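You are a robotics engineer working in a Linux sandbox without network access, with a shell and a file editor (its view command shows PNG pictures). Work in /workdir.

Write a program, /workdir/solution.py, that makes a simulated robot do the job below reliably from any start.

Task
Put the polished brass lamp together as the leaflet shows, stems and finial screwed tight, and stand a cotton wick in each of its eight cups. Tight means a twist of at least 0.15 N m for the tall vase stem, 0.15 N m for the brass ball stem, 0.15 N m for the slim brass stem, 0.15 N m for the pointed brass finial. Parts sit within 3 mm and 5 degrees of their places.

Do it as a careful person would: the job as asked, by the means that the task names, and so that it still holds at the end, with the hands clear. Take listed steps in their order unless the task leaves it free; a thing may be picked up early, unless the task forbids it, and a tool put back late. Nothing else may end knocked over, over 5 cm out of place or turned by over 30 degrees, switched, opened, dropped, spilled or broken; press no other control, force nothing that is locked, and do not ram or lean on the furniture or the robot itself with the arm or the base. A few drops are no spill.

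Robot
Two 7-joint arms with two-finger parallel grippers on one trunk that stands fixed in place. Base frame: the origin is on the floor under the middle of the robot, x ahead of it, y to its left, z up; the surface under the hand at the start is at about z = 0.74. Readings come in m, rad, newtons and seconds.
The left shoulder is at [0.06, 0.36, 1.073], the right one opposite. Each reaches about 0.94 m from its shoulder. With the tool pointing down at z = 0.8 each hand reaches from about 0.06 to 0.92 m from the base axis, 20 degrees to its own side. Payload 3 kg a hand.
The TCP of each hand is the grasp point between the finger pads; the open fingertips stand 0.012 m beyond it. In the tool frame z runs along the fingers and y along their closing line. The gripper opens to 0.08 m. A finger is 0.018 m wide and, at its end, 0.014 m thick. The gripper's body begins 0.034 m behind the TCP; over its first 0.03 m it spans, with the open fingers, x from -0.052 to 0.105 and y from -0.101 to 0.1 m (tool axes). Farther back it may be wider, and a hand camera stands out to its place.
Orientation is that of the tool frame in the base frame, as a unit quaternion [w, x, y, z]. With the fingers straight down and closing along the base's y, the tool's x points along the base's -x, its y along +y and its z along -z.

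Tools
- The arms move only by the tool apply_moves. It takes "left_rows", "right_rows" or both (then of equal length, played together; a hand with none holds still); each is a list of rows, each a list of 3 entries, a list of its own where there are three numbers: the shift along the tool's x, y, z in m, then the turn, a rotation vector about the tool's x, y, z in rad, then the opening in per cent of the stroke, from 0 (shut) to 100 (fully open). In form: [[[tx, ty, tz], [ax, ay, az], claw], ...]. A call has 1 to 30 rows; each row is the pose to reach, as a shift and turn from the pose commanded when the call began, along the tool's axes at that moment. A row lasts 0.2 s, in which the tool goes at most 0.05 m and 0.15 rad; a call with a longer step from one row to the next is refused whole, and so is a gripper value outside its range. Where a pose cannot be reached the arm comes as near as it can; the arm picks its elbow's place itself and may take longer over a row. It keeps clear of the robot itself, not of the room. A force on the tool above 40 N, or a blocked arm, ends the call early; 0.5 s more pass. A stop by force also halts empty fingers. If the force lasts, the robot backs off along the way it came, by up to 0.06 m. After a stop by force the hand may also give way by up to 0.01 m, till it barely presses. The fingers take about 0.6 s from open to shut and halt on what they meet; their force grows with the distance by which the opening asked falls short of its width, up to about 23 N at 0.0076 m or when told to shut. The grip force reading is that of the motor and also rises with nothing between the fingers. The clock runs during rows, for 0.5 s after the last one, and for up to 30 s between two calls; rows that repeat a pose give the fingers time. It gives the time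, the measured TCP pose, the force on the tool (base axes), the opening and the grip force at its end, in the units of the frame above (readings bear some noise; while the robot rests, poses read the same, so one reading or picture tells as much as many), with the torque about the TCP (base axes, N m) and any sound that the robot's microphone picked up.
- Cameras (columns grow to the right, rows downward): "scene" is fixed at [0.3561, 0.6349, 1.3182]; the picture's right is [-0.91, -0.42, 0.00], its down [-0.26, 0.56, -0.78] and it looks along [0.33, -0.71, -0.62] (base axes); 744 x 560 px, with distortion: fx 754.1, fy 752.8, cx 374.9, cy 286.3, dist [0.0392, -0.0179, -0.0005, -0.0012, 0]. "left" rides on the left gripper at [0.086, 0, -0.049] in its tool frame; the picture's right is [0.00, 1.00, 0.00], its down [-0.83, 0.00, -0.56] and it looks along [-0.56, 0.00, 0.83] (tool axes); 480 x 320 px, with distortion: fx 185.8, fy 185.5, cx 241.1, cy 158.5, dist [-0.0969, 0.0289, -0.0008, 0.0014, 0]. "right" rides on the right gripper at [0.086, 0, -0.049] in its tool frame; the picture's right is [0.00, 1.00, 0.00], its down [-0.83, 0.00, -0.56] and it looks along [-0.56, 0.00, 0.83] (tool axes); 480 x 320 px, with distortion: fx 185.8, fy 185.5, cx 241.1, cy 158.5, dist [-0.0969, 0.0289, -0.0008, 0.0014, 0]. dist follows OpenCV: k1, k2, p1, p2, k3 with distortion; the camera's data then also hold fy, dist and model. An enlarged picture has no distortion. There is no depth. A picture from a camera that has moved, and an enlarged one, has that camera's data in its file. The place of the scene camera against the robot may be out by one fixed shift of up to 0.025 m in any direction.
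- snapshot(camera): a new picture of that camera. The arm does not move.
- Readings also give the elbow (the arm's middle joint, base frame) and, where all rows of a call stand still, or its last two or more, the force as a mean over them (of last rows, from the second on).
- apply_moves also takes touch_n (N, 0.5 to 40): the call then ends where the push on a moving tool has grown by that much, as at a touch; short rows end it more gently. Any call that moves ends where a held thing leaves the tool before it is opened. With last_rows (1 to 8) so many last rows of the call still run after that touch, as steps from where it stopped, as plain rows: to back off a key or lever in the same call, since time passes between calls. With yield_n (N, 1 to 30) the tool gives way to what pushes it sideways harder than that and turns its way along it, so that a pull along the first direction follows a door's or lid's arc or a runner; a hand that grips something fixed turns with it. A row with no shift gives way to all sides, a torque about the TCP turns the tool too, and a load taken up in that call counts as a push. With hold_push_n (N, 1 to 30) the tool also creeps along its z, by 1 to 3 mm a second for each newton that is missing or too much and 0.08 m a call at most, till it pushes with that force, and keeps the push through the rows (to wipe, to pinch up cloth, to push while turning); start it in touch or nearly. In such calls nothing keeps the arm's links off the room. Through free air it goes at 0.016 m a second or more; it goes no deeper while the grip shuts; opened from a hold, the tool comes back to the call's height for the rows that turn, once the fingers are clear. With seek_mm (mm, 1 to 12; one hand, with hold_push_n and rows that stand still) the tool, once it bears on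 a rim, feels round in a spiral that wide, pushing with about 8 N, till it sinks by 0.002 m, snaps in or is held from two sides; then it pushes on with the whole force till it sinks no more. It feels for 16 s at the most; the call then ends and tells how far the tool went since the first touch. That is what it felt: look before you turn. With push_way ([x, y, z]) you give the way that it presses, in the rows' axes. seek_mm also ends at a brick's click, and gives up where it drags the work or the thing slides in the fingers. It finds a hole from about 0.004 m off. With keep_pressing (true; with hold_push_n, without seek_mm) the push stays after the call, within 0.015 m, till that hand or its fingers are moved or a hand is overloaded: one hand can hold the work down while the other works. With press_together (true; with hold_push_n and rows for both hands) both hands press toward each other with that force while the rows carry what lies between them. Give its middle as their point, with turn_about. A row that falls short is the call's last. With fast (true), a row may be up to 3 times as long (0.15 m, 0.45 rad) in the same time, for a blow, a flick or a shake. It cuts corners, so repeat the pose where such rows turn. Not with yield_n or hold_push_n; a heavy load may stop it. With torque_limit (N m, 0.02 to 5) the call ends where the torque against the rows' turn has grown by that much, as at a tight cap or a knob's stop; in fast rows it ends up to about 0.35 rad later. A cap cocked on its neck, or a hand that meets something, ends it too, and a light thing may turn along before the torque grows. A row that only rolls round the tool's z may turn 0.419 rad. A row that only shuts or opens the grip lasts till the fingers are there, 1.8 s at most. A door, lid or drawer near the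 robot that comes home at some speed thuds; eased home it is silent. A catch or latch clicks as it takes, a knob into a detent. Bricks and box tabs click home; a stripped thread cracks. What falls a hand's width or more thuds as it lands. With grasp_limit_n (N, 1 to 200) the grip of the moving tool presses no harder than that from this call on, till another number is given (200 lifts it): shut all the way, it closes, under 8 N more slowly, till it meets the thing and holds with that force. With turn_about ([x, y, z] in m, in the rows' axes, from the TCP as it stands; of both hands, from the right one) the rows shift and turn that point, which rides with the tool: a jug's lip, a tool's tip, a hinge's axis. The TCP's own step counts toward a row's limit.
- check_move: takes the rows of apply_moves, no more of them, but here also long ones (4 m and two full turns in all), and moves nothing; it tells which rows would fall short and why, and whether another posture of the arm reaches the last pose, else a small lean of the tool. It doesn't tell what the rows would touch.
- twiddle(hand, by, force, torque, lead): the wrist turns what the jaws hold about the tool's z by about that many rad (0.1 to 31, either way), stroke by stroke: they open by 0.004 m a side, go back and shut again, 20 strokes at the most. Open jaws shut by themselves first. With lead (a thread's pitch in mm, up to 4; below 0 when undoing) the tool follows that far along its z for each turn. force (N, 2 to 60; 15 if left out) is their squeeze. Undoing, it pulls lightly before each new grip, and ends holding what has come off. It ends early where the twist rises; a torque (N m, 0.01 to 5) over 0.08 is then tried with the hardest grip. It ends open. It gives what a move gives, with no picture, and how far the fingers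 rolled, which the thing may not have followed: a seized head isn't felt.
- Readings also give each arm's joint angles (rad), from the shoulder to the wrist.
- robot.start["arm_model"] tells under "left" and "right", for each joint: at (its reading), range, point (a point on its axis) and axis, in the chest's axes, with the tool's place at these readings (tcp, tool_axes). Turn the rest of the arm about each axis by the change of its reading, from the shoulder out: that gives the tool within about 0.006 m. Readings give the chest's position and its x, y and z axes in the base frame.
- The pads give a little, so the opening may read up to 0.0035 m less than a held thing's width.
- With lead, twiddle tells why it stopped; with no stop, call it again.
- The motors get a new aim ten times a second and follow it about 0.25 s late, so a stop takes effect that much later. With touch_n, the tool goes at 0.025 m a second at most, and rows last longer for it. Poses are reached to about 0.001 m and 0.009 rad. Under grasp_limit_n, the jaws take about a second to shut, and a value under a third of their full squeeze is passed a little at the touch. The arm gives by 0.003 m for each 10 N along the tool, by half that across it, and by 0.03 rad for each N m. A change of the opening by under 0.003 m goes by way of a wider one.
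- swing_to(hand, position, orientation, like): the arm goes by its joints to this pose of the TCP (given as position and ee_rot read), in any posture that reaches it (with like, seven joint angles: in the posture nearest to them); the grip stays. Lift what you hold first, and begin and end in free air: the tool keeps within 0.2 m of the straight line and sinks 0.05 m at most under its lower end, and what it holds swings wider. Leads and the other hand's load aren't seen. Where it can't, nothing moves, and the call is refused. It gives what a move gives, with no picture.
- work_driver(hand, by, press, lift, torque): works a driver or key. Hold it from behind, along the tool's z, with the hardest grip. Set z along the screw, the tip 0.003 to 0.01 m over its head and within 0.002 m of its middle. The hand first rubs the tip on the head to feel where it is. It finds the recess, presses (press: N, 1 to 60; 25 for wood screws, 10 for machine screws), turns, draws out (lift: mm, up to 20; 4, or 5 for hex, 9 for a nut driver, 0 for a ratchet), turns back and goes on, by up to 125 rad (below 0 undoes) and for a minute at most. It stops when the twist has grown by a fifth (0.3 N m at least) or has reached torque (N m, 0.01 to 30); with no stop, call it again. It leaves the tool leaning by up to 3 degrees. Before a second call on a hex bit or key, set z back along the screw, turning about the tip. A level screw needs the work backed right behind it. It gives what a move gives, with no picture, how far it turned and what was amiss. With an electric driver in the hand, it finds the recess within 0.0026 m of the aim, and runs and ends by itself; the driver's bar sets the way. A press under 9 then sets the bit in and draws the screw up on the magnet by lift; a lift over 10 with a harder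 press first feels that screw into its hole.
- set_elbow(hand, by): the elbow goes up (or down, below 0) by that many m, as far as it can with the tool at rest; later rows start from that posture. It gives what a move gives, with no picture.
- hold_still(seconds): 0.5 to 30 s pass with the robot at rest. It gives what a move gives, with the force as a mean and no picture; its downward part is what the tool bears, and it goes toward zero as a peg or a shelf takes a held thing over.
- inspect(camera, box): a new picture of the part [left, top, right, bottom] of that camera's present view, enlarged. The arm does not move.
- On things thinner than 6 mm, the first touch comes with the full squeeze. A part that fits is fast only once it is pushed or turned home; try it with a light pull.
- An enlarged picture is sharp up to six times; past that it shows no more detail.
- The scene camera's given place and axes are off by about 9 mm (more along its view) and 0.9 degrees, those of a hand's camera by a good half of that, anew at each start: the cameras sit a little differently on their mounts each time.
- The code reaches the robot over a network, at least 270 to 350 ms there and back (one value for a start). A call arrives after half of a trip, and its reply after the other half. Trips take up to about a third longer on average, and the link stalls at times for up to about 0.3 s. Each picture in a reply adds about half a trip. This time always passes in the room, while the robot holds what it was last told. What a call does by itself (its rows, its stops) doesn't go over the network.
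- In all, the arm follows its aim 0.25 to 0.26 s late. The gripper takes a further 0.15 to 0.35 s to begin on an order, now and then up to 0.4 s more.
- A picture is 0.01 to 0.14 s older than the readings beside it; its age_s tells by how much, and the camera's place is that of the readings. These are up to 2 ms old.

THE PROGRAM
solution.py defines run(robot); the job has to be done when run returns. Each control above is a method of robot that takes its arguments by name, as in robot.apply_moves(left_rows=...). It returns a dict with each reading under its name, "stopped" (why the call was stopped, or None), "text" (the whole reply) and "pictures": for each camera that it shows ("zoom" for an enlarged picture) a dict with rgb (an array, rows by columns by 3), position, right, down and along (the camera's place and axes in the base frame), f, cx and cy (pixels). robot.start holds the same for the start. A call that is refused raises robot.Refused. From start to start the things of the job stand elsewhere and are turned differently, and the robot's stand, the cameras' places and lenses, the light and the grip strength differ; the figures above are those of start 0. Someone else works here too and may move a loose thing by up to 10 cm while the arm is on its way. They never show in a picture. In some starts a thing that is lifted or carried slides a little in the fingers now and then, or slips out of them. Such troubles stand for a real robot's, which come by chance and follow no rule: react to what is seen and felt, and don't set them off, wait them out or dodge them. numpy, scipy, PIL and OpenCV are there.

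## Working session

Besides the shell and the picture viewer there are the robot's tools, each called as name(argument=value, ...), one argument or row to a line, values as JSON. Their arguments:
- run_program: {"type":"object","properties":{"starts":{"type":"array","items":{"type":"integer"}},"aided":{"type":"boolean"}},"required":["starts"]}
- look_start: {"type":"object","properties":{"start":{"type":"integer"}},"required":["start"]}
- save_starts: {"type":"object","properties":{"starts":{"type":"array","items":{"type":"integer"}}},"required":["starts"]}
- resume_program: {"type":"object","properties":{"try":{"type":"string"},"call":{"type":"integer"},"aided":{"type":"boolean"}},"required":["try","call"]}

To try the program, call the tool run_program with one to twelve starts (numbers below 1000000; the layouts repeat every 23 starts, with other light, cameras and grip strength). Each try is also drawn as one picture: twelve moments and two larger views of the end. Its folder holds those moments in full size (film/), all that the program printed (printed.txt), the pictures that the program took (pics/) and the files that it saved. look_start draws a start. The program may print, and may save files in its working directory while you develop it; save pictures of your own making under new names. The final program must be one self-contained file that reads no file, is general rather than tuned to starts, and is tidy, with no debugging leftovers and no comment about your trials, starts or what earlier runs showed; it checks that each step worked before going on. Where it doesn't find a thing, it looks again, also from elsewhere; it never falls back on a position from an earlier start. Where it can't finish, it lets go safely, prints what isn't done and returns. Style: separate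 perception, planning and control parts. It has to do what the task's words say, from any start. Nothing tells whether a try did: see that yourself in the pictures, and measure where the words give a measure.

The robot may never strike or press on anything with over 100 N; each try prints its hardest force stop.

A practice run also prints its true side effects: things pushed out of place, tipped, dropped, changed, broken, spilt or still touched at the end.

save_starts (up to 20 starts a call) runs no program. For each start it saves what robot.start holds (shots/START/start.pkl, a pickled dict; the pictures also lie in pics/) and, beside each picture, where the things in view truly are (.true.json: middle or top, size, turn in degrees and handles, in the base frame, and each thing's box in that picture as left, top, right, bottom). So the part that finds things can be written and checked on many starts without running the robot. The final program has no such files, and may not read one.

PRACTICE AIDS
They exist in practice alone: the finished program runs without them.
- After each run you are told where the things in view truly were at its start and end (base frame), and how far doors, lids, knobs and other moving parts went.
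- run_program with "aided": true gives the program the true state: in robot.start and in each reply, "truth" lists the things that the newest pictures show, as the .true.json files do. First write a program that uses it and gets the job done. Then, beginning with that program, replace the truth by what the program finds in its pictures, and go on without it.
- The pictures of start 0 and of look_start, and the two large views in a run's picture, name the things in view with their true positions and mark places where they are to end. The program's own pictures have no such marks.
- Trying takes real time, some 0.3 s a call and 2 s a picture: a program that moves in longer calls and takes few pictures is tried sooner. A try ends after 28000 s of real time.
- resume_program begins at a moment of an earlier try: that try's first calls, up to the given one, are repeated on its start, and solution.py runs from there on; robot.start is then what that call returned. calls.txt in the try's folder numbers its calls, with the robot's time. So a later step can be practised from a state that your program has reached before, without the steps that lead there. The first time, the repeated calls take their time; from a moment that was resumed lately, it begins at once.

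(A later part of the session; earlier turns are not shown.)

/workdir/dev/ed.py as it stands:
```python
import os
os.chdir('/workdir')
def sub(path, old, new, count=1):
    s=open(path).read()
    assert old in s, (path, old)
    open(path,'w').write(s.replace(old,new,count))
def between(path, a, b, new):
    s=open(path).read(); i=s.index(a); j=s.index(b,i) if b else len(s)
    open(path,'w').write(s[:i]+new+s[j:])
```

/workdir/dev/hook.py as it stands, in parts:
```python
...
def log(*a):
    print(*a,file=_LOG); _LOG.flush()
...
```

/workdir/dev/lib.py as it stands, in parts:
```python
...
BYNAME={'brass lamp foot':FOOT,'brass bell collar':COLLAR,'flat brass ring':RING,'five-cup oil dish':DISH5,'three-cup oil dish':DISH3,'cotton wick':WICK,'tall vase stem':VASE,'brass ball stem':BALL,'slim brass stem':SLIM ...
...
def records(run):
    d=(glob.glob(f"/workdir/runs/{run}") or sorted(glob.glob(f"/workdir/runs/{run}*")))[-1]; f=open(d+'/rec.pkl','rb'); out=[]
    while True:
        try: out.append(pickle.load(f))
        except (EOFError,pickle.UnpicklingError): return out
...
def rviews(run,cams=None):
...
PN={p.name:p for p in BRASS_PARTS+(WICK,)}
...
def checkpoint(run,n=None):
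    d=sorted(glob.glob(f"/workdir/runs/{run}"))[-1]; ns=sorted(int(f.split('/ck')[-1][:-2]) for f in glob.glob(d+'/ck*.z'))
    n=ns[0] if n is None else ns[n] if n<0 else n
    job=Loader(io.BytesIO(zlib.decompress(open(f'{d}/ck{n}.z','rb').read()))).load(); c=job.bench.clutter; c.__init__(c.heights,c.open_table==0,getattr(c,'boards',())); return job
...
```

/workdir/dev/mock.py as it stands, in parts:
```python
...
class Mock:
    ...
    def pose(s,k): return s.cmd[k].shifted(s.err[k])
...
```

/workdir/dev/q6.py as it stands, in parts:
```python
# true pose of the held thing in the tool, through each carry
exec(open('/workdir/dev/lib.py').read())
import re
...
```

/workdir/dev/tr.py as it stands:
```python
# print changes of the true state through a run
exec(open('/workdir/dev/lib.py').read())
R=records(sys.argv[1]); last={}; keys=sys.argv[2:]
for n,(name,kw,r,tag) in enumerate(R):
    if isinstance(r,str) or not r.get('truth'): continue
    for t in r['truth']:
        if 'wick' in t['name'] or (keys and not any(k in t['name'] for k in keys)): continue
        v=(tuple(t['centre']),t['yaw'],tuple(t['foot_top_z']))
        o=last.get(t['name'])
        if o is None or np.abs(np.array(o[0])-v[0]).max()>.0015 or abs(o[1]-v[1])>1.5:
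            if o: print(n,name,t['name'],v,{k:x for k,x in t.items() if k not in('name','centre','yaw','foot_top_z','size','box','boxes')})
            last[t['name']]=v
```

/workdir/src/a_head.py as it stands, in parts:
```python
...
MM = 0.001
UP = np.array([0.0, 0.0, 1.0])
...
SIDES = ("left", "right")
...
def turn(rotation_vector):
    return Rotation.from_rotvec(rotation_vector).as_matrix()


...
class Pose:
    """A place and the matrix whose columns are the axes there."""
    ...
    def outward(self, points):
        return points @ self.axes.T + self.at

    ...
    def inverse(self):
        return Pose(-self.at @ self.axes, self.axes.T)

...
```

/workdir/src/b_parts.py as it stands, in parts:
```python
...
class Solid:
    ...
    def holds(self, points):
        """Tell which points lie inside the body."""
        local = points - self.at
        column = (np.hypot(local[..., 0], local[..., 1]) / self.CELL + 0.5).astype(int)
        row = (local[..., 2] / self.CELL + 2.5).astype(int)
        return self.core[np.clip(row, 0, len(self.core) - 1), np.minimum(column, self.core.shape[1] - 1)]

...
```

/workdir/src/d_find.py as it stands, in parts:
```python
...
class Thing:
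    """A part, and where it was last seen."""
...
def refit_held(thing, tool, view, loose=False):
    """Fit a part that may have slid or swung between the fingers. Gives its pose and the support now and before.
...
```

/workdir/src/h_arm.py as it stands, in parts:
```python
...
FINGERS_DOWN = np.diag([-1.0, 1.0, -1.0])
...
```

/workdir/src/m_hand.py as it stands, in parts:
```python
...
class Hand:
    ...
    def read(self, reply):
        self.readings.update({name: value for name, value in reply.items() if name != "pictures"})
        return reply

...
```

```bash
cd /workdir && for s in 14 17; do echo == $s; grep -n "^>" runs/016_start$s/log.txt | tail -22 | cut -c1-170; done
```

```text
== 14
1172:> rest [-0.65 -0.58 -4.78] 0.003224
1174:> rest [-0.47 -0.53 -4.88] 0.003122
1175:> TROUBLE Trouble the finial sticks on the stud
1179:> hold finial[ 661.1   -0.7 1093.3] P[ 662.2   -0.1 1091.6][ -0.5  -0.5 100. ] 0.7647 0.7283 0.002163 P[-0.6 -0.5 33. ][-0.8  0.6 69.8]
1182:> hold finial[ 548.7 -190.3  849.3] P[ 549.3 -190.   848.1][ 0.   0.4 90.3] 0.8868 0.8818 0.001533 P[ 0.  -0.4 32.5][ 0.   1.1 69.8]
1189:> sight finial[ 550. -190.  740.] P[ 550.2 -189.6  740. ][ 0.   0.  89.8] 0.9583
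1191:> PART finial[ 550.2 -189.6  740. ] right 1.106
1194:> sight finial[ 550.2 -189.6  740. ] P[ 550.4 -189.6  740. ][ 0.   0.  89.8] 0.93
1197:> sight finial[ 550.4 -189.6  740. ] P[ 550.1 -189.6  740. ][ 0.   0.  89.8] 0.9091
1198:> both finial[ 550.2 -189.6  740. ] P[ 550.2 -189.6  740. ][ 0.   0.  89.8]
1202:> gripped finial[ 550.2 -189.6  740. ] P[ 550.1 -189.4  740. ][ 0.   0.  89.8] 0.7759
1203:> held finial[ 549.8 -189.7  739.9] P[ 0.4 -0.  31.8][ 0.1 -0.2 70.3]
1208:> hold finial[ 661.8   -2.  1092.5] P[ 661.9   -3.  1093. ][ -0.7   2.5 140. ] 0.9623 0.8182 0.001391 P[ 1.3 -0.4 31.2][ 0.8  1.7 70.3]
1211:> hold finial[ 661.1    0.3 1092.4] P[ 661.2    0.6 1092.2][ -0.6  -0.7 140.1] 0.9069 0.9409 0.0005343 P[ 1.  -0.4 31.4][ 0.2  1.3 70.4]
1213:> sight three-cup_dish[ 661.3   -0.2 1014. ] P[ 661.4    0.1 1014. ][  0.    0.  -11.8] 0.845
1216:> hold finial[ 661.1    0.6 1077.8] P[ 660.9    0.4 1077.5][ -0.4   0.9 140. ] 0.8842 0.9276 0.0005146 P[ 1.6 -0.3 31.5][ 1.2  2.3 70.3]
1219:> peck False [-0.11 -0.62 -3.57]
1221:> rest [-0.12 -0.63 -4.37] 0.003629
1223:> rest [-0.07 -0.47 -4.37] 0.003629
1224:> TROUBLE Trouble the finial sticks on the stud
1229:> confirm finial[661.4  -0.3 740. ] P[661.4  -0.3 740. ][  0.   0. 140.] 0
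1233:> confirm finial[661.4  -0.3 740. ] P[688.6 -38.  740. ][0. 0. 0.] 0.04766
== 17
961:> rest [-0.19 -0.11 -5.1 ] 0.002905
962:> TROUBLE Trouble the finial sticks on the stud
966:> hold finial[ 659.3  -14.3 1088.5] P[ 658.9  -13.  1086.6][  1.6   0.6 -20. ] 0.8014 0.4004 0.002349 P[ 2.  -0.1 34.3][ 2.8  2.4 49.8]
969:> hold finial[500.6 142.2 850.2] P[501.4 140.5 848.7][ -1.3  -1.3 -10.1] 0.8361 0.7705 0.002401 P[ 0.2 -0.2 35.9][ 2.1  0.3 49.8]
976:> sight finial[500. 140. 740.] P[500.2 139.2 740. ][ 0.   0.  -9.9] 0.9224
978:> PART finial[500.2 139.2 740. ] left 0.4105
981:> sight finial[500.2 139.2 740. ] P[500.3 139.4 740. ][ 0.   0.  -9.9] 0.9043
984:> sight finial[500.3 139.4 740. ] P[500.  139.2 740. ][0. 0. 0.] 0.8737
985:> both finial[500.  139.3 740. ] P[500.  139.3 740. ][0. 0. 0.]
989:> gripped finial[500.  139.3 740. ] P[499.9 138.5 740. ][0. 0. 0.] 0.7941
990:> held finial[499.7 138.1 739.7] P[-1.4 -0.9 31.9][ 0.2 -0.1 30. ]
995:> hold finial[ 657.4  -14.5 1092.7] P[ 657.7  -14.2 1092.4][ 0.6  0.1 29.9] 0.8036 0.7719 0.0008226 P[-1.7 -0.6 32.2][ 0.8  0.  30. ]
997:> sight three-cup_dish[ 658.2  -13.  1014. ] P[ 658.5  -13.  1014. ][ 0.   0.  -9.6] 0.7559
1000:> hold finial[ 658.5  -13.5 1077.7] P[ 657.9  -13.5 1078. ][ 0.7  1.9 29.9] 0.8211 0.7235 0.001809 P[-0.8 -0.9 31.6][ 0.9  1.9 30. ]
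1003:> peck True [-0.48  0.33 -1.67]
1006:> hold finial[ 658.2  -12.4 1055. ] P[ 657.2  -12.6 1055.8][ 0.1  1.2 29.9] 0.7966 0.7292 0.001254 P[-0.4 -1.1 31.1][ 0.3  1.2 30.1]
1009:> peck True [ 0.36 -0.23 -5.17]
1011:> rest [ 0.42 -0.23 -5.17] 0.002829
1013:> rest [ 0.49 -0.23 -5.17] 0.002832
1014:> TROUBLE Trouble the finial sticks on the stud
1020:> confirm finial[658.9 -14.2 740. ] P[658.9 -14.2 740. ][ 0.   0.  29.9] 0
1024:> confirm finial[658.9 -14.2 740. ] P[658.9 -14.2 740. ][ 0.   0.  29.9] 0
```

```bash
cd /workdir && awk '/PART flat_ring/{f=1} f&&/^> (peck|hold|sight|held|TROU|PART|rest|gripped)/{print} /PART ball/{exit}' runs/016_start19/log.txt | cut -c1-150 | head -75; python dev/tr.py 016_start19 ring vase | head -20 | cut -c1-150
```

```text
> PART flat_ring[ 565.  -209.6  740. ] right 0.5605
> sight flat_ring[ 565.  -209.6  740. ] P[ 563.9 -210.3  740. ][ 0.  0. -0.] 0.9519
> sight flat_ring[ 563.9 -210.3  740. ] P[ 563.3 -211.   740. ][0. 0. 0.] 0.9119
> gripped flat_ring[ 563.5 -210.8  740. ] P[ 563.3 -212.4  740. ][0. 0. 0.] 0.7557
> held flat_ring[ 563.5 -212.3  740.3] P[ 0.7 -0.9 13.5][ -0.1   0.1 -29.9]
> hold flat_ring[636.    6.8 935. ] P[637.9   8.2 933.3][ 0.2  0.5 -0.1] 0.9099 0.4954 0.002989 P[-1.6 -0.6 15.3][  0.3   0.5 -30. ]
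> hold flat_ring[635.4   7.2 935.2] P[635.5   7.3 935.1][ 0.1  0.1 -0.1] 0.9291 0.9219 0.0001873 P[-1.8 -0.6 15.4][  0.3   0.5 -30. ]
> sight tall_vase_stem[635.8   5.9 805. ] P[635.1   5.1 805. ][0.  0.  9.9] 0.9006
> hold flat_ring[634.8   4.7 919.8] P[634.6   4.5 920. ][-0.1  0.2 -0.1] 0.8984 0.9031 0.0003145 P[-1.3 -0.6 15.1][  0.2   0.7 -30. ]
> peck True [ 0.44 -0.33 -2.37]
> hold flat_ring[635.3   4.8 896. ] P[635.2   4.7 896. ][-0.   0.  -0.1] 0.9512 0.9221 0.0001181 P[-1.5 -0.6 15.2][  0.2   0.5 -30. ]
> peck True [ 0.14 -0.13 -1.77]
> peck True [-0.03  0.37 -2.06]
> peck True [-0.43  0.15 -1.76]
> hold flat_ring[634.4   5.5 896.9] P[634.3   5.4 896.9][-0.   0.1 -0.1] 0.9263 0.9311 0.0001625 P[-1.5 -0.6 15.2][  0.2   0.5 -30. ]
> peck True [-0.36 -0.53 -1.57]
> peck True [ 1.27  1.08 -2.26]
> peck True [-1.26  1.77 -0.77]
> hold flat_ring[633.7   6.7 897. ] P[633.6   6.6 897. ][-0.  -0.  -0.1] 0.9629 0.9341 8.381e-05 P[-1.6 -0.6 15.3][  0.2   0.4 -30. ]
> peck True [ 1.24 -0.93 -2.07]
> peck True [-1.43 -1.22 -0.66]
> peck True [-1.96 -0.03 -0.67]
> hold flat_ring[633.5   6.1 897.6] P[633.4   6.  897.6][ 0.2 -0.2 -0.1] 0.9491 0.9218 0.0001434 P[-1.6 -0.6 15.3][  0.3   0.2 -30. ]
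> peck True [ 1.27  1.28 -2.16]
> peck True [ 0.84 -1.73 -1.27]
> peck True [ 0.44  2.07 -1.37]
> hold flat_ring[635.8   7.3 897.2] P[635.8   7.2 897.2][ 0.1 -0.1 -0.1] 0.9124 0.9017 0.0001185 P[-1.6 -0.7 15.3][  0.3   0.3 -30. ]
> peck True [-0.83 -2.52 -0.66]
> peck True [ 2.87 -0.43 -1.56]
> peck True [-1.63  1.34 -0.95]
> hold flat_ring[633.4   6.5 897.8] P[633.3   6.4 897.9][-0.1 -0.6 -0.1] 0.9167 0.9015 0.0002954 P[-1.4 -0.6 15.2][  0.2   0.3 -30. ]
> peck True [ 1.5  -1.35 -1.55]
> peck True [-2.06 -1.23 -0.67]
> peck True [ 2.14  1.77 -1.27]
> hold flat_ring[637.1   6.9 897.2] P[637.1   6.8 897.2][ 0.2 -0.2 -0.1] 0.9153 0.8966 0.0001463 P[-1.6 -0.7 15.2][  0.3   0.2 -30. ]
> peck True [-0.86  2.97 -0.67]
> peck True [ 1.74 -2.73 -0.47]
> peck True [-2.72  1.51 -0.85]
> hold flat_ring[632.8   6.3 897.7] P[632.7   6.2 897.8][-0.1 -0.6 -0.1] 0.9324 0.9107 0.0002125 P[-1.5 -0.7 15.2][  0.3   0.3 -30. ]
> peck True [-0.24 -2.63 -0.75]
> peck True [-2.86 -1.93 -0.77]
> peck True [ 2.64  0.37 -1.67]
> hold flat_ring[637.6   5.5 896.8] P[637.5   5.4 896.9][ 0.2 -0.3 -0.1] 0.959 0.9229 0.000298 P[-1.5 -0.6 15.2][  0.4  -0.  -30. ]
> peck True [ 1.64  2.27 -1.27]
> peck True [-1.46  0.17 -0.67]
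> peck True [ 3.23 -1.6  -0.67]
> hold flat_ring[638.    2.6 897.3] P[637.9   2.6 897.3][ 0.1 -0.2 -0.1] 0.9628 0.9339 0.0002241 P[-1.5 -0.6 15.2][  0.2   0.2 -30. ]
> peck True [-0.16  2.67 -0.77]
> peck True [-2.46  0.73 -0.55]
> TROUBLE Trouble the flat ring does not go over the stud
> hold flat_ring[631.6   5.7 934.6] P[631.7   5.8 934.5][-0.  -0.5 -0.1] 0.9375 0.9291 0.0001129 P[-1.7 -0.6 15.3][  0.3   0.3 -30. ]
> hold flat_ring[420.4  48.9 848.9] P[420.3  48.5 848.5][ 0.1 -0.8 20.1] 0.9576 0.4943 0.0005972 P[-1.3 -0.7 15.7][  0.    0.1 -30. ]
> sight flat_ring[420.  50. 740.] P[419.1  48.5 740. ][ 0.   0.  20.1] 0.9667
> PART flat_ring[419.1  48.5 740. ] left 0.3761
> sight flat_ring[419.1  48.5 740. ] P[418.4  49.6 740. ][ 0.   0.  20.1] 0.9906
> sight flat_ring[418.4  49.6 740. ] P[418.7  49.8 740. ][ 0.  0. -0.] 1
> gripped flat_ring[418.6  49.7 740. ] P[418.1  48.7 740. ][0. 0. 0.] 0.8803
> held flat_ring[417.8  48.7 740.1] P[-0.3 -0.5 13.7][-0.1 -0.1 39.9]
> hold flat_ring[635.3   5.1 935.2] P[635.6   4.8 935.1][0.5 1.  9.9] 0.9328 0.7731 0.0006524 P[-0.6 -0.6 13.9][ 0.2  1.2 39.9]
> sight tall_vase_stem[635.1   5.1 805. ] P[635.3   5.6 805. ][0. 0. 0.] 0.869
> hold flat_ring[634.5   5.4 919.7] P[634.8   5.  919.5][0.4 1.1 9.9] 0.9587 0.8025 0.0007155 P[-0.6 -0.7 13.9][ 0.   1.3 39.9]
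> peck False [ 0.16  0.11 -4.59]
> rest [  0.14   0.22 -24.7 ] 0.0003046
> sight flat_ring[635.3   5.6 870. ] P[635.    6.3 870. ][0.  0.  9.9] 0.9958
> PART ball_stem[ 532.7 -310.5  740. ] right 0.6823
181 apply_moves tall vase stem ((0.468, -0.022, 0.792), 47.0, (0.747, 0.838)) {'tilt': 1}
182 apply_moves tall vase stem ((0.467, -0.022, 0.895), 47.0, (0.85, 0.941)) {'tilt': 1}
183 apply_moves tall vase stem ((0.637, 0.005, 0.9), 57.0, (0.855, 0.946)) {'tilt': 0}
186 apply_moves tall vase stem ((0.637, 0.005, 0.886), 57.0, (0.841, 0.932)) {'tilt': 0}
188 apply_moves tall vase stem ((0.637, 0.005, 0.864), 57.0, (0.819, 0.909)) {'tilt': 0}
189 apply_moves tall vase stem ((0.636, 0.005, 0.857), 57.0, (0.812, 0.902)) {'tilt': 0}
190 apply_moves tall vase stem ((0.636, 0.005, 0.855), 57.0, (0.81, 0.9)) {'tilt': 0}
196 twiddle tall vase stem ((0.636, 0.005, 0.851), -26.0, (0.806, 0.896)) {'tilt': 0}
198 twiddle tall vase stem ((0.636, 0.006, 0.85), 47.0, (0.805, 0.895)) {'tilt': 0}
214 apply_moves flat brass ring ((0.565, -0.211, 0.754), 7.0, (0.747, 0.761)) {'tilt': 0}
215 apply_moves flat brass ring ((0.565, -0.21, 0.856), 7.0, (0.849, 0.863)) {'tilt': 0}
216 apply_moves flat brass ring ((0.637, 0.008, 0.941), 7.0, (0.934, 0.948)) {'tilt': 0}
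218 apply_moves flat brass ring ((0.635, 0.007, 0.943), 7.0, (0.936, 0.95)) {'tilt': 0}
221 apply_moves flat brass ring ((0.634, 0.005, 0.928), 7.0, (0.92, 0.935)) {'tilt': 0}
223 apply_moves flat brass ring ((0.635, 0.005, 0.905), 7.0, (0.898, 0.913)) {'tilt': 0}
224 apply_moves flat brass ring ((0.635, 0.005, 0.9), 7.0, (0.893, 0.908)) {'tilt': 0}
225 apply_moves flat brass ring ((0.635, 0.005, 0.904), 7.0, (0.897, 0.911)) {'tilt': 0}
227 apply_moves flat brass ring ((0.634, 0.006, 0.906), 7.0, (0.899, 0.913)) {'tilt': 0}
228 apply_moves flat brass ring ((0.634, 0.005, 0.901), 7.0, (0.894, 0.908)) {'tilt': 0}
229 apply_moves flat brass ring ((0.634, 0.005, 0.905), 7.0, (0.897, 0.912)) {'tilt': 0}Exception ignored on flushing sys.stdout:
BrokenPipeError: [Errno 32] Broken pipe
```

```bash
cd /workdir && cat > dev/q7.py <<'EOF'
import sys,re,glob,collections
st=collections.defaultdict(list)
for run in sys.argv[1:]:
    part=None;c=0
    for l in open(glob.glob(f'runs/{run}')[0]+'/log.txt'):
        if l.startswith('> PART'): part=l.split()[2].split('[')[0]; c=0
        if l.startswith('> peck'): c+=1
        if c and l.startswith(('> rest','> TROUBLE')): st[part].append(c); c=0
for k,v in st.items(): print(k,v)
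EOF
python dev/q7.py 016_start{0,7,12,14,17,18,19}; awk '/PART flat_ring/{f=1} f&&/touch_n.: 2.5/{printf "%s ", $0; getline; print} /does not go/{exit}' runs/016_start19/log.txt | sed -E 's/\{.*\]? >/>/; s/ w 0[^>]*>/ >/' | cut -c1-150
```

```text
bell_collar [1, 1, 1, 1, 1, 2, 1]
tall_vase_stem [1, 2, 1, 1, 1, 4, 1]
flat_ring [1, 1, 1, 2, 1, 2, 30, 1]
ball_stem [2, 7, 2, 1, 1, 2, 3]
five-cup_dish [2, 1, 2, 1, 1, 1, 1]
slim_stem [1, 1, 1, 1, 1]
three-cup_dish [1, 3, 2, 1, 1]
finial [16, 18, 22, 3, 2, 1, 4, 14, 1, 3, 1, 5, 9, 4, 4, 3, 1, 1, 1, 28, 1, 1, 1, 2, 8, 1, 10, 12, 1, 2, 1, 2, 1, 10, 1, 8, 1, 3, 1, 3, 5, 1, 1, 1, 3, 1, 10, 14, 1, 22, 1, 2, 1, 3, 8, 1, 1, 1, 1, 2, 2, 9, 7, 11, 1, 1, 11, 1, 1, 1, 1, 2, 2, 1]
#224 608s apply r n9 [0.6337, 0.0045, 0.9079] F [0.7, 0.3, -1.9] > peck True [ 0.44 -0.33 -2.37]
#228 617s apply r n10 [0.6334, 0.0047, 0.9085] F [0.2, -0.4, -2.5] > peck True [ 0.14 -0.13 -1.77]
#231 624s apply r n10 [0.6332, 0.0052, 0.9082] F [2.0, -1.1, -1.7] > peck True [-0.03  0.37 -2.06]
#234 631s apply r n10 [0.6328, 0.005, 0.9085] F [1.5, -0.6, -1.5] > peck True [-0.43  0.15 -1.76]
#238 639s apply r n9 [0.6329, 0.0043, 0.9087] F [0.6, -0.4, -2.2] > peck True [-0.36 -0.53 -1.57]
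#241 646s apply r n10 [0.6345, 0.0059, 0.908] F [-0.2, 1.1, -2.3] > peck True [ 1.27  1.08 -2.26]
#244 653s apply r n10 [0.632, 0.0066, 0.9095] F [-0.4, -0.3, -1.7] > peck True [-1.26  1.77 -0.77]
#248 661s apply r n10 [0.6345, 0.0039, 0.9082] F [-0.9, 0.9, -2.2] > peck True [ 1.24 -0.93 -2.07]
#251 668s apply r n10 [0.6318, 0.0036, 0.9096] F [0.2, 0.1, -0.7] > peck True [-1.43 -1.22 -0.66]
#254 675s apply r n9 [0.6313, 0.0048, 0.9096] F [0.5, -0.6, -2.4] > peck True [-1.96 -0.03 -0.67]
#258 683s apply r n9 [0.6345, 0.0061, 0.9081] F [-0.8, -0.4, -2.2] > peck True [ 1.27  1.28 -2.16]
#261 690s apply r n10 [0.6341, 0.0031, 0.909] F [0.2, 0.3, -2.3] > peck True [ 0.84 -1.73 -1.27]
#264 697s apply r n10 [0.6337, 0.0069, 0.9089] F [0.0, -0.5, -2.2] > peck True [ 0.44  2.07 -1.37]
#268 704s apply r n10 [0.6324, 0.0023, 0.9096] F [0.2, 0.0, -1.0] > peck True [-0.83 -2.52 -0.66]
#271 712s apply r n10 [0.6361, 0.0044, 0.9087] F [0.1, 0.4, -1.2] > peck True [ 2.87 -0.43 -1.56]
#274 718s apply r n10 [0.6315, 0.0062, 0.9093] F [0.9, 0.3, -1.7] > peck True [-1.63  1.34 -0.95]
#278 726s apply r n10 [0.6346, 0.0035, 0.9087] F [-0.7, -0.3, -1.1] > peck True [ 1.5  -1.35 -1.55]
#281 733s apply r n10 [0.6312, 0.0036, 0.9096] F [0.7, 0.5, -0.7] > peck True [-2.06 -1.23 -0.67]
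#284 740s apply r n9 [0.6354, 0.0066, 0.909] F [0.4, 0.6, -1.5] > peck True [ 2.14  1.77 -1.27]
#288 747s apply r n9 [0.6324, 0.0078, 0.9096] F [-0.5, 0.5, -1.8] > peck True [-0.86  2.97 -0.67]
#291 754s apply r n10 [0.635, 0.0021, 0.9098] F [-0.4, 0.5, -1.9] > peck True [ 1.74 -2.73 -0.47]
#294 761s apply r n9 [0.6304, 0.0064, 0.9094] F [0.4, 0.0, -2.1] > peck True [-2.72  1.51 -0.85]
#298 768s apply r n10 [0.6329, 0.0022, 0.9095] F [-0.4, -0.3, -0.8] > peck True [-0.24 -2.63 -0.75]
#301 775s apply r n10 [0.6304, 0.0029, 0.9095] F [0.8, -0.2, -1.2] > peck True [-2.86 -1.93 -0.77]
#304 782s apply r n10 [0.6359, 0.0052, 0.9086] F [-0.5, -0.4, -2.2] > peck True [ 2.64  0.37 -1.67]
#308 789s apply r n10 [0.6349, 0.0071, 0.909] F [-0.4, 0.0, -2.1] > peck True [ 1.64  2.27 -1.27]
#311 797s apply r n10 [0.6318, 0.005, 0.9096] F [0.6, 0.3, -1.3] > peck True [-1.46  0.17 -0.67]
#314 803s apply r n10 [0.6365, 0.0032, 0.9096] F [-2.4, 1.7, -0.1] > peck True [ 3.23 -1.6  -0.67]
#318 811s apply r n9 [0.6331, 0.0075, 0.9095] F [-0.9, 0.0, -0.5] > peck True [-0.16  2.67 -0.77]
#321 818s apply r n9 [0.6307, 0.0056, 0.9097] F [0.2, -0.5, -1.5] > peck True [-2.46  0.73 -0.55]
```

```bash
cd /workdir && grep -l -E "seek_mm|yield_n" dev/* runs/*/solution.py 2>/dev/null | head; grep -h -E "seek_mm|yield_n" runs/0{05,06,07,08,10,11,12,13}*/calls.txt | cut -c1-200 | head; awk '/PART finial/{f=1} f&&/touch_n.: 2.5/{printf "%s ", $0; getline; print} f&&/^> (held|rest)/{print} /TROUBLE/{if(f&&++c==3)exit}' runs/016_start0/log.txt | sed -E 's/\{.*\]? >/>/; s/ w 0[^>]*>/ >/' | cut -c1-150 | head -44
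```

```text
dev/base0.py
dev/e1.py
runs/007_start8/solution.py
runs/008_start8/solution.py
runs/009_start0/solution.py
runs/009_start1/solution.py
runs/009_start13/solution.py
runs/009_start16/solution.py
runs/009_start18/solution.py
runs/009_start2/solution.py
> held finial[419.5  20.2 740.3] P[-0.3 -0.2 31.5][ 0.3 -0.1 10. ]
#749 1893s apply l n10 [0.6418, -0.0163, 1.0839] F [0.1, 0.1, -1.1] > peck True [-0.02 -0.73 -0.01]
#753 1900s apply l n9 [0.6415, -0.0158, 1.0839] F [-0.4, 0.1, -1.4] > peck True [-0.37 -0.15 -0.01]
#756 1906s apply l n10 [0.6426, -0.0155, 1.0849] F [0.1, -0.4, -0.4] > peck True [0.72 0.09 0.99]
#759 1912s apply l n10 [0.6415, -0.0149, 1.0844] F [-0.4, -0.4, -1.8] > peck True [-0.38  0.69  0.49]
#763 1919s apply l n10 [0.6423, -0.0151, 1.0849] F [0.8, -0.7, -1.7] > peck True [0.42 0.49 0.99]
#766 1926s apply l n10 [0.6405, -0.016, 1.0834] F [-0.1, 0.4, -1.9] > peck True [-1.09 -0.3  -0.51]
#769 1931s apply l n9 [0.6424, -0.016, 1.0844] F [0.3, -0.3, -0.7] > peck True [ 0.75 -0.28  0.49]
#773 1938s apply l n10 [0.6418, -0.0138, 1.0848] F [-0.1, 0.6, -2.4] > peck True [-0.07  1.85  0.89]
#776 1944s apply l n10 [0.6415, -0.017, 1.083] F [-0.5, 0.8, -1.7] > peck True [-0.37 -1.35 -0.91]
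#779 1951s apply l n11 [0.6401, -0.0151, 1.0842] F [0.1, -0.7, -1.3] > peck True [-1.77  0.55  0.29]
#783 1958s apply l n9 [0.6428, -0.0168, 1.0848] F [-0.5, -0.6, -0.5] > peck True [ 0.93 -1.15  0.89]
#786 1964s apply l n10 [0.6429, -0.0145, 1.0849] F [0.0, -0.3, -2.4] > peck True [1.01 1.09 0.99]
#789 1971s apply l n10 [0.6405, -0.0153, 1.0838] F [-0.3, 0.1, -1.1] > peck True [-1.23  0.37 -0.11]
#793 1978s apply l n10 [0.643, -0.0155, 1.0848] F [0.0, 0.4, -1.6] > peck True [1.27 0.17 0.89]
#796 1984s apply l n10 [0.6411, -0.0149, 1.0842] F [-0.8, -1.3, -0.5] > peck True [-0.63  0.77  0.29]
#799 1991s apply l n10 [0.6411, -0.0173, 1.0798] F [2.4, 0.5, -1.6] > peck True [-0.65 -1.69 -4.11]
> rest [-0.55 -1.69 -4.11] 0.003891
> rest [-0.53 -1.63 -4.11] 0.00389
> held finial[ 459.6 -139.   740.1] P[ 0.8  0.6 32.3][  0.3  -0.2 -70. ]
#828 2059s apply r n9 [0.6434, -0.0167, 1.0838] F [0.0, 0.4, -1.1] > peck True [ 0.41 -0.01 -1.49]
#832 2066s apply r n10 [0.6425, -0.0164, 1.085] F [-0.3, 0.1, -2.2] > peck True [-0.44  0.33  0.55]
#835 2072s apply r n9 [0.6421, -0.0177, 1.084] F [-1.2, -0.2, 0.1] > peck True [-0.84 -0.97 -0.45]
#838 2079s apply r n11 [0.6435, -0.0167, 1.0855] F [-0.1, 0.2, -1.6] > peck True [0.56 0.03 1.05]
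#842 2086s apply r n10 [0.6431, -0.0176, 1.085] F [-0.3, 0.4, -1.6] > peck True [-0.07 -0.99  0.56]
#845 2092s apply r n10 [0.6425, -0.0165, 1.0849] F [0.6, 0.4, -1.7] > peck True [-0.67  0.11  0.46]
#848 2098s apply r n10 [0.6425, -0.0152, 1.0855] F [0.4, -0.1, -1.4] > peck True [-0.67  1.41  1.06]
#852 2105s apply r n10 [0.6432, -0.016, 1.0851] F [1.0, -0.3, -1.2] > peck True [0.01 0.67 0.66]
#855 2111s apply r n10 [0.6443, -0.0169, 1.0856] F [0.5, -0.2, -0.4] > peck True [ 1.34 -0.11  1.15]
#858 2117s apply r n10 [0.6439, -0.015, 1.0854] F [-0.6, 0.0, 1.0] > peck True [1.02 1.75 0.95]
#862 2124s apply r n11 [0.644, -0.0171, 1.0857] F [-0.5, 0.3, -1.7] > peck True [ 0.98 -0.58  1.25]
#865 2130s apply r n9 [0.6417, -0.0165, 1.0839] F [0.1, 0.2, -1.7] > peck True [-1.26  0.04 -0.55]
#868 2136s apply r n9 [0.6439, -0.0183, 1.0855] F [0.2, 0.6, -2.1] > peck True [ 0.94 -1.76  1.05]
#872 2143s apply r n10 [0.6437, -0.0155, 1.0857] F [0.3, -0.4, -0.9] > peck True [0.74 1.04 1.25]
#875 2150s apply r n10 [0.6428, -0.0177, 1.0845] F [-0.6, -0.1, -1.6] > peck True [-0.28 -0.94  0.05]
#878 2156s apply r n10 [0.6417, -0.0162, 1.0843] F [0.6, 0.1, -1.0] > peck True [-1.4   0.62 -0.15]
#882 2163s apply r n10 [0.644, -0.0161, 1.0857] F [0.0, 0.1, -2.6] > peck True [0.98 0.42 1.25]
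#885 2170s apply r n10 [0.6417, -0.017, 1.0806] F [3.0, 1.6, -3.0] > peck True [-1.26 -0.46 -3.85]
> rest [-1.31 -0.39 -3.85] 0.004148
> rest [-1.31 -0.39 -3.85] 0.004148
> held finial[ 521.4 -199.4  739.9] P[ 0.6  0.7 32.3][  0.3   0.1 -20. ]
#915 2231s apply r n10 [0.6427, -0.0157, 1.0853] F [-0.3, 0.0, -2.1] > peck True [0.16 0.12 1.01]
#919 2238s apply r n11 [0.6412, -0.0159, 1.0852] F [1.1, 0.6, -1.4] > peck True [-1.34 -0.08  0.91]
#922 2244s apply r n10 [0.6425, -0.0155, 1.0854] F [-0.3, 0.3, -1.8] > peck True [-0.04  0.32  1.11]grep: runs/012*/calls.txt: No such file or directory
```

```bash
cd /workdir && cat > dev/q8.py <<'EOF'
import sys,re,glob,collections,numpy as np,pickle
from scipy.optimize import least_squares
seqs=[]
for run in sys.argv[1:]:
    part=None;cur=[];refit=False
    for l in open(glob.glob(f'runs/{run}')[0]+'/log.txt'):
        if l.startswith('> PART'): part=l.split()[2].split('[')[0]; cur=[]
        if l.startswith('> peck'): cur.append([float(x) for x in re.findall(r'-?\d+\.?\d*',l)])
        if cur and l.startswith(('> rest','> TROUBLE')): seqs.append((part,np.array(cur),l.startswith('> rest'))); cur=[]
pickle.dump(seqs,open('tmp/pecks.pkl','wb'))
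for part,P,ok in seqs:
    if len(P)<7: continue
    B=P[:-1] if ok else P
    best=None
    for cx in(-1.5,0,1.5):
      for cy in(-1.5,0,1.5):
        f=lambda v:np.r_[B[:,2]-(v[2]-v[4]*np.maximum(v[3]-np.hypot(B[:,0]-v[0],B[:,1]-v[1]),0)),(v[3]-2.5)*.1,(v[4]-.9)*.3]
        r=least_squares(f,[cx,cy,B[:,2].max(),2.5,.9],loss='soft_l1',f_scale=.2)
        if best is None or r.cost<best.cost: best=r
    v=best.x; rr=np.hypot(P[:,0]-v[0],P[:,1]-v[1])
    print(part,len(P),v.round(2),'rms %.2f'%np.sqrt((best.fun**2).mean()),'pass r %.2f'%rr[-1],'blocked r',np.sort(rr[:-1])[:3].round(2))
EOF
python dev/q8.py 016_start{0,7,12,14,17,18,19}
```

```text
finial 16 [-1.5  -1.35  0.92  2.66  1.  ] rms 0.14 pass r 0.91 blocked r [1.13 1.13 1.6 ]
finial 18 [-2.03 -0.82  1.16  2.87  0.93] rms 0.57 pass r 0.85 blocked r [1.16 1.2  1.58]
finial 22 [-0.65 -2.21  1.01  2.6   1.15] rms 0.18 pass r 1.04 blocked r [0.99 1.43 1.49]
finial 14 [-1.18  1.22 -0.3   2.04 -0.8 ] rms 0.74 pass r 3.31 blocked r [0.42 0.51 1.26]
finial 9 [ 2.05 -0.72  1.14  2.69  0.97] rms 0.10 pass r 0.89 blocked r [1.39 1.79 2.03]
finial 28 [ 0.12 -0.48  0.67  2.99  0.99] rms 0.23 pass r 0.62 blocked r [0.39 0.46 0.63]
finial 8 [ 0.1  -1.96 -0.45  2.83  1.06] rms 0.10 pass r 0.66 blocked r [1.05 1.78 2.11]
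finial 10 [ 1.86 -2.27 -0.22  3.73  1.28] rms 0.11 pass r 1.71 blocked r [2.02 2.39 2.62]
finial 12 [ 1.96 -1.6   0.88  2.99  1.05] rms 0.14 pass r 0.99 blocked r [1.71 1.8  2.01]
ball_stem 7 [ 1.09 -1.36  0.21  3.13  1.23] rms 0.06 pass r 2.05 blocked r [1.22 1.37 1.4 ]
finial 10 [-0.44  0.55  0.79  1.98  1.18] rms 0.05 pass r 0.76 blocked r [0.22 0.65 0.74]
finial 8 [0.63 0.96 0.32 1.65 1.27] rms 0.05 pass r 0.84 blocked r [0.54 0.74 1.24]
finial 10 [ 0.13 -0.5   1.27  2.5   0.91] rms 0.23 pass r 0.76 blocked r [0.42 0.71 0.74]
finial 14 [0.7  0.57 0.97 1.53 2.54] rms 0.15 pass r 0.25 blocked r [0.35 0.41 0.95]
finial 22 [ 0.86 -0.56  0.86  2.26  1.25] rms 0.31 pass r 0.34 blocked r [0.09 0.47 0.54]
finial 8 [-0.39 -0.83 -0.86  1.4   1.11] rms 0.15 pass r 0.49 blocked r [0.45 0.8  1.17]
flat_ring 30 [ 1.14  0.23 -0.71  2.64  0.9 ] rms 0.11 pass r 3.63 blocked r [0.86 0.9  1.05]
finial 9 [ 0.3  -1.15  0.7   2.5   1.04] rms 0.15 pass r 0.07 blocked r [0.73 0.91 0.93]
finial 7 [ 1.57 -2.47  0.55  3.25  1.58] rms 0.11 pass r 1.32 blocked r [2.21 2.73 2.8 ]
finial 11 [-0.59 -1.16  0.98  1.86  1.35] rms 0.11 pass r 0.63 blocked r [0.94 1.01 1.1 ]
finial 11 [1.   0.59 1.1  2.29 1.18] rms 0.23 pass r 0.20 blocked r [0.34 0.57 0.99]
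```

```bash
cd /workdir && sed -n 60,200p dev/lib.py
```

```text
    im[r,q]=c
    return im
class Replay:
    class Refused(Exception): pass
    def __init__(s,run):
        s.R=records(run); s.start=unpack(s.R[0][2]); s.n=0; s.truth=s.start.get('truth'); s.tag=''
    def __getattr__(s,name):
        if name.startswith('_'): raise AttributeError(name)
        def call(**kw):
            s.n+=1
            if s.n>=len(s.R): raise EOFError('replay ended')
            n,k,r,_=s.R[s.n]
            if n!=name: raise EOFError(f'replay diverged at {s.n}: {n} vs {name}')
            if isinstance(r,str): raise s.Refused(r)
            return unpack(r)
        return call
def log(*a): pass
PN={p.name:p for p in BRASS_PARTS+(WICK,)}
def part_named(n): return PN[n]
import copyreg; copyreg.pickle(Part,lambda p:(part_named,(p.name,)))
def keepof(s): return pickle.load(open(f'/workdir/tmp/k{s}.pkl','rb'))
def note(*a): pass
import io,zlib
class Loader(pickle.Unpickler):
    def persistent_load(s,p):
        k,n=p
        return {'class':lambda:globals()[n],'part':lambda:PN[n],'arm':lambda:ARMS[n],'robot':lambda:globals().get('ROBOT'),'none':lambda:None}[k]()
def checkpoint(run,n=None):
    d=sorted(glob.glob(f"/workdir/runs/{run}"))[-1]; ns=sorted(int(f.split('/ck')[-1][:-2]) for f in glob.glob(d+'/ck*.z'))
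    n=ns[0] if n is None else ns[n] if n<0 else n
    job=Loader(io.BytesIO(zlib.decompress(open(f'{d}/ck{n}.z','rb').read()))).load(); c=job.bench.clutter; c.__init__(c.heights,c.open_table==0,getattr(c,'boards',())); return job
def benchmap(b,k=3,site=None):
    h=b.clutter.heights; im=cv2.applyColorMap((np.clip(h/.3,0,1)*255).astype(np.uint8),cv2.COLORMAP_TURBO)[...,::-1].copy(); im[h==0]=40; im[(h==0)&(b.clutter.open_table==0)]=110
    im=cv2.resize(im[::-1,::-1],None,fx=k,fy=k,interpolation=cv2.INTER_NEAREST); H,W=h.shape
    px=lambda p:(int((W-.5-(p[1]-AREA[0,1])/.005)*k),int((H-.5-(p[0]-AREA[0,0])/.005)*k))
    for t in b.loose+b.lamp.parts[:1]: cv2.circle(im,px(t.pose.at),int(t.part.radius/.005*k),(255,255,255) if t.part is WICK else (255,200,0),-1 if t.part is WICK else 1)
    for a in ARMS.values(): cv2.circle(im,px(a.shoulder),int(.79/.005*k),(0,120,0),1)
    if site is not None: cv2.circle(im,px(site),int(.068/.005*k),(255,0,255),1)
    return im[:,int(10*k):-int(10*k)]
```

```bash
cd /workdir && cat > dev/mkh.py <<'EOF'
# dataset of hold checks with the true hold
exec(open('/workdir/dev/lib.py').read())
import re
NUM=r'-?\d+\.?\d*(?:e-?\d+)?'
def pose_of(txt):
    v=[float(x) for x in re.findall(NUM,txt)]; return np.array(v[:3])*MM,turn(np.radians(v[3:6]))
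out=[]
for run in sys.argv[1:]:
    job=checkpoint(run); cams={s:job.hands[s].camera for s in SIDES}
    V,_=rviews(run,cams); V={v.n:v for v in V}; R=records(run); n=0; carry=None
    for l in open(f'runs/{run}/log.txt'):
        m=re.match(r'#(\d+)',l)
        if m: n=int(m.group(1))
        if l.startswith('> held'):
            part=PN[l.split()[2].split('[')[0].replace('_',' ')]; at,ax=pose_of(l[l.rindex('P['):])
            carry=dict(run=run,n=n,part=part,held=Pose(at,FINGERS_DOWN@ax),checks=[],first=None); out.append(carry); kind='held'
        elif l.startswith('> hold'): kind='hold'
        else: continue
        v=V[n]; tool=v.stated@job.hands[v.side].lens_place.inverse()
        c=[t for t in v.truth or [] if BYNAME.get(t['name']) is carry['part'] and np.linalg.norm(np.array(t['centre'])-tool.at)<.05]
        t=min(c,key=lambda t:np.linalg.norm(np.array(t['centre'])-tool.at)) if c else None
        item=dict(view=v,tool=tool,true=t,n=n)
        if kind=='held': carry['first']=item
        else: carry['checks'].append(item)
for c in out:
    for i in [c['first']]+c['checks']: i['view'].truth=None
pickle.dump(out,open('tmp/holds.pkl','wb')); print(len(out),sum(len(c['checks']) for c in out))
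EOF
python dev/mkh.py 016_start{0,7,12,14,15,17,18,19}; cat > dev/t14.py <<'EOF'
exec(open('/workdir/dev/lib.py').read())
import collections
H=pickle.load(open('tmp/holds.pkl','rb'))
def err(part,pose,t):
    c=pose.outward(UP*part.height/2); return np.r_[(c-t['centre'])*1000, np.degrees(pose.tilt)-t['tilt']]
S=collections.defaultdict(lambda:[[],[],[]])
for c in H:
    p=c['part']
    if p.cups: continue
    for i in c['checks'][:3]:
        if not i['true']: continue
        th=Thing(p,i['tool']@c['held']); pose,sup,bef=refit_held(th,i['tool'],i['view'])
        e0,e1=err(p,th.pose,i['true']),err(p,pose,i['true'])
        for e in(e0,e1): e[:3]=i['tool'].axes.T@e[:3]
        S[p.name][0].append(e0);S[p.name][1].append(e1);S[p.name][2].append((bef,sup))
for k,(a,b,s) in S.items():
    a,b=np.array(a),np.array(b); print(k,len(a),'kept mean',a.mean(0).round(2),'sd',a.std(0).round(2),'| refit',b.mean(0).round(2),b.std(0).round(2),'max',abs(b).max(0).round(1),np.mean(s,0).round(2))
EOF
python dev/t14.py
```

```text
Traceback (most recent call last):
  File "/workdir/dev/mkh.py", line 19, in <module>
    v=V[n]; tool=v.stated@job.hands[v.side].lens_place.inverse()
      ~^^^
KeyError: 180
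Traceback (most recent call last):
  File "/workdir/dev/t14.py", line 3, in <module>
    H=pickle.load(open('tmp/holds.pkl','rb'))
                  ~~~~^^^^^^^^^^^^^^^^^^^^^^
FileNotFoundError: [Errno 2] No such file or directory: 'tmp/holds.pkl'
```

```bash
cd /workdir && python - <<'EOF'
exec(open('/workdir/dev/ed.py').read())
sub('dev/mkh.py',"        v=V[n]; tool","        if n not in V: carry['thin']=True; continue\n        v=V[n]; tool")
sub('dev/mkh.py',"for i in [c['first']]+c['checks']: i","for i in filter(None,[c['first']]+c['checks']): i")
sub('dev/t14.py',"if p.cups: continue","if p.cups or c.get('thin'): continue")
EOF
python dev/mkh.py 016_start{0,7,12,14,15,17,18,19}; time python dev/t14.py
```

```text
201 730
cotton wick 123 kept mean [ 0.33 -0.04 -0.11 -0.05] sd [1.03 0.69 0.61 0.7 ] | refit [-0.17 -0.02  0.56  0.54] [1.06 0.69 1.07 7.01] max [ 2.8  1.8  9.  39.4] [0.83 0.94]
bell collar 16 kept mean [-0.36 -0.05  0.03  0.23] sd [0.62 0.62 0.3  0.09] | refit [-0.62 -0.05  0.25  0.34] [0.7  0.63 0.5  0.14] max [1.6 1.2 1.2 0.6] [0.96 0.97]
lamp foot 8 kept mean [-0.01 -0.17 -0.27  0.15] sd [1.19 0.58 0.26 0.3 ] | refit [ 0.41 -0.06 -0.11  0.43] [1.19 0.68 0.33 0.47] max [3.1 1.2 0.7 0.9] [0.74 0.84]
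tall vase stem 19 kept mean [-0.09 -0.21 -0.4  -0.18] sd [0.42 0.37 1.4  0.51] | refit [-0.76 -0.3   0.81  0.16] [0.53 0.5  0.52 0.61] max [2.1 1.2 1.7 1.2] [0.49 0.63]
flat ring 21 kept mean [ 0.57 -0.06 -0.21  0.09] sd [0.96 0.53 0.44 0.23] | refit [-0.52 -0.03  0.34  0.34] [1.22 0.52 0.6  0.7 ] max [2.6 1.3 1.6 1.3] [0.77 0.96]
ball stem 22 kept mean [ 0.33 -0.09 -0.09 -0.03] sd [1.14 0.83 0.21 0.41] | refit [-0.3  -0.06  0.63  0.27] [1.21 0.8  0.55 0.5 ] max [2.6 1.7 1.5 1. ] [0.74 0.82]
slim stem 18 kept mean [ 0.01 -0.35  0.02 -0.19] sd [0.71 0.42 0.45 0.43] | refit [-1.27 -0.37  1.29 -0.08] [0.8  0.41 0.44 0.49] max [2.3 1.  2.2 0.9] [0.6  0.77]
finial 82 kept mean [ 0.53 -0.08  0.03  0.06] sd [1.21 0.45 0.36 0.66] | refit [ 0.59 -0.07 -0.48  0.73] [1.26 0.44 0.43 1.09] max [2.9 1.2 1.5 3.2] [0.77 0.85]
real	0m46.083s
user	0m44.610s
sys	0m0.983s
```

```bash
cd /workdir && grep -E "^> (SHIFT|TROUBLE|PART|WICK)" runs/016_start18/log.txt | cut -c1-130; echo; grep -E -B8 -A6 "^> TROUBLE Lost the cotton" runs/016_start7/log.txt | grep -v inspect | cut -c1-150
```

```text
> SHIFT cotton_wick[531.6 131.  744. ] left 0 0.0185 0.3295 [530. 310. 740.]
> SHIFT cotton_wick[537.8  43.7 744. ] right 0 0.0185 0.581 [ 540. -130.  740.]
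> SHIFT cotton_wick[738.9 126.8 740. ] left 0 0.0185 0.515 [590. 310. 740.]
> SHIFT cotton_wick[ 714.7 -347.   740. ] right -0.3 0.006 2.479 [ 620. -260.  740.]
> SHIFT slim_stem[933.3 364.5 740. ] left -0.9 0.03 5.438 [620. 360. 740.]
> TROUBLE NoWay the left arm finds no free way
> SHIFT slim_stem[933.3 364.5 740. ] left -0.9 0.03 6.438 [620. 360. 740.]
> TROUBLE NoWay the left arm finds no free way
> SHIFT slim_stem[933.3 364.5 740. ] left -0.9 0.03 7.438 [620. 360. 740.]
> TROUBLE NoWay the left arm finds no free way
> SHIFT lamp_foot[638.4  89.9 740. ] left 0 0.012 0.359 [520.  90. 740.]
> PART bell_collar[471.8 393.7 740. ] left 0.4563
> PART tall_vase_stem[761.5  18.4 740. ] left 0.8904
> PART flat_ring[ 522.6 -198.2  740. ] right 0.3478
> PART ball_stem[ 617.3 -136.3  740. ] left 0.3869
> PART five-cup_dish[705.2 260.9 740. ] left 0.3931
> TROUBLE Lost the five-cup dish has slipped out of the fingers
> PART five-cup_dish[654.2 246.4 740. ] left 0.38
> WICK cotton_wick[560.  -47.7 744. ] right 0.2 0.9463
> TROUBLE Shifted the cotton wick is off the place that was planned for
> WICK cotton_wick[630.4 -43.6 744. ] right 0.4 0.9955
> WICK cotton_wick[578.7  69.9 939.2] left 0 0.3593
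> WICK cotton_wick[531.6 308.8 740. ] left 0 0.332
> WICK cotton_wick[590.5 310.5 740. ] left 0 0.4962
> WICK cotton_wick[561.  -46.2 739.3] right 0.2 1.058
> WICK cotton_wick[ 540.3 -129.5  740. ] right 0 0.3907
> TROUBLE Lost the cotton wick is not where it was
> WICK cotton_wick[526.  -72.1 744. ] right 0 0.7152
> SHIFT slim_stem[933.3 364.5 740. ] left -0.9 0.03 8.605 [740. 320. 740.]
> TROUBLE NoWay the left arm finds no free way
> SHIFT slim_stem[933.3 364.5 740. ] left -0.9 0.03 9.605 [740. 320. 740.]
> TROUBLE NoWay the left arm finds no free way
> SHIFT slim_stem[933.3 364.5 740. ] left -0.9 0.03 10.6 [740. 320. 740.]
> TROUBLE NoWay the left arm finds no free way

== checkpoint 154 cpu 143
> SHIFT cotton_wick[ 877.6 -298.8  740. ] right 0 0.006 4.916 [ 620. -300.  740.]
#155 365s apply r n21 [0.8758, -0.2981, 0.8853] F [0.2, 0.1, 0.4] w 0.0193 0.0  
> sight cotton_wick[ 877.6 -298.8  740. ] P[ 877.4 -297.6  740. ][ 0.  0. -0.] 0.7808
#157 371s apply r n19 [0.8746, -0.2964, 0.8089] F [-0.6, 0.3, -0.4] w 0.0193 0.1 {'touch_n': 6} 
> sight cotton_wick[ 877.4 -297.6  740. ] P[ 877.4 -304.8  740. ][ 0.  0. -0.] 0.1178
> TROUBLE Lost the cotton wick is not where it was
#159 374s apply r n10 [0.8742, -0.298, 0.8854] F [-0.3, -0.4, 0.5] w 0.0193 0.1  
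== checkpoint 159 cpu 170
#160 378s apply r n11 [0.798, -0.3188, 1.0615] F [-0.5, 0.5, 0.3] w 0.0797 0.0  
#161 383s apply r n20 [0.77, -0.3214, 1.0605] F [-0.2, 0.7, 0.0] w 0.0797 0.1  
#162 389s apply r n29 [0.8173, -0.2979, 0.9166] F [0.0, 0.1, 0.2] w 0.0797 0.0  
--
#164 408s apply r n27 [0.7712, -0.3234, 1.0595] F [-0.2, -0.9, -0.1] w 0.02 0.0  
#165 414s apply r n25 [0.8769, -0.2989, 1.0229] F [-0.7, 0.0, 0.0] w 0.02 0.1  
#166 416s apply r n8 [0.8774, -0.2999, 0.8835] F [-0.8, 0.4, 0.1] w 0.02 0.0  
> sight cotton_wick[ 879.  -299.1  740. ] P[ 877.6 -297.4  740. ][ 0.  0. -0.] 0.83
#168 422s apply r n19 [0.8759, -0.2968, 0.8117] F [-0.6, -0.5, 0.4] w 0.02 0.1 {'touch_n': 6} 
> sight cotton_wick[ 877.6 -297.4  740. ] P[ 879.1 -304.5  740. ][ 0.  0. -0.] 0.1331
> TROUBLE Lost the cotton wick is not where it was
#170 425s apply r n9 [0.8749, -0.2971, 0.8852] F [1.0, 0.9, 0.5] w 0.02 0.0  
== checkpoint 170 cpu 183
#171 428s apply r n11 [0.7986, -0.3205, 1.0588] F [0.1, -0.5, -0.3] w 0.0797 0.1  
#172 433s apply r n20 [0.7704, -0.3204, 1.0602] F [0.1, -0.6, 0.4] w 0.0797 0.2  
#173 440s apply r n29 [0.8159, -0.2963, 0.9156] F [0.0, -0.5, 0.1] w 0.0797 0.1  
--
#175 463s apply r n27 [0.7702, -0.3217, 1.0599] F [0.2, 0.1, 0.1] w 0.0206 0.1  
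#176 469s apply r n25 [0.8771, -0.2999, 1.025] F [-0.5, -0.5, 0.6] w 0.0206 0.1  
#177 471s apply r n8 [0.8769, -0.2999, 0.8846] F [0.3, -0.8, 0.3] w 0.0206 0.0  
> sight cotton_wick[ 879.1 -299.1  740. ] P[ 877.5 -297.4  740. ][ 0.  0. -0.] 0.8276
#179 476s apply r n19 [0.8756, -0.2985, 0.8113] F [0.6, -1.1, -0.8] w 0.0206 0.1 {'touch_n': 6} 
> sight cotton_wick[ 877.5 -297.4  740. ] P[ 876.1 -299.5  740. ][ 0.  0. -0.] 0.1151
> TROUBLE Lost the cotton wick is not where it was
#181 480s apply r n9 [0.8761, -0.2989, 0.8839] F [0.0, -0.5, -1.0] w 0.0206 0.0  
== checkpoint 181 cpu 200
#182 483s apply r n11 [0.7998, -0.3211, 1.0594] F [-0.7, 0.6, 0.0] w 0.0803 0.0  
#183 488s apply r n20 [0.77, -0.3208, 1.0596] F [0.1, 0.8, 0.8] w 0.0803 0.0  
#184 495s apply r n29 [0.8183, -0.2961, 0.9161] F [-0.1, 0.1, -0.5] w 0.0803 0.0  
```

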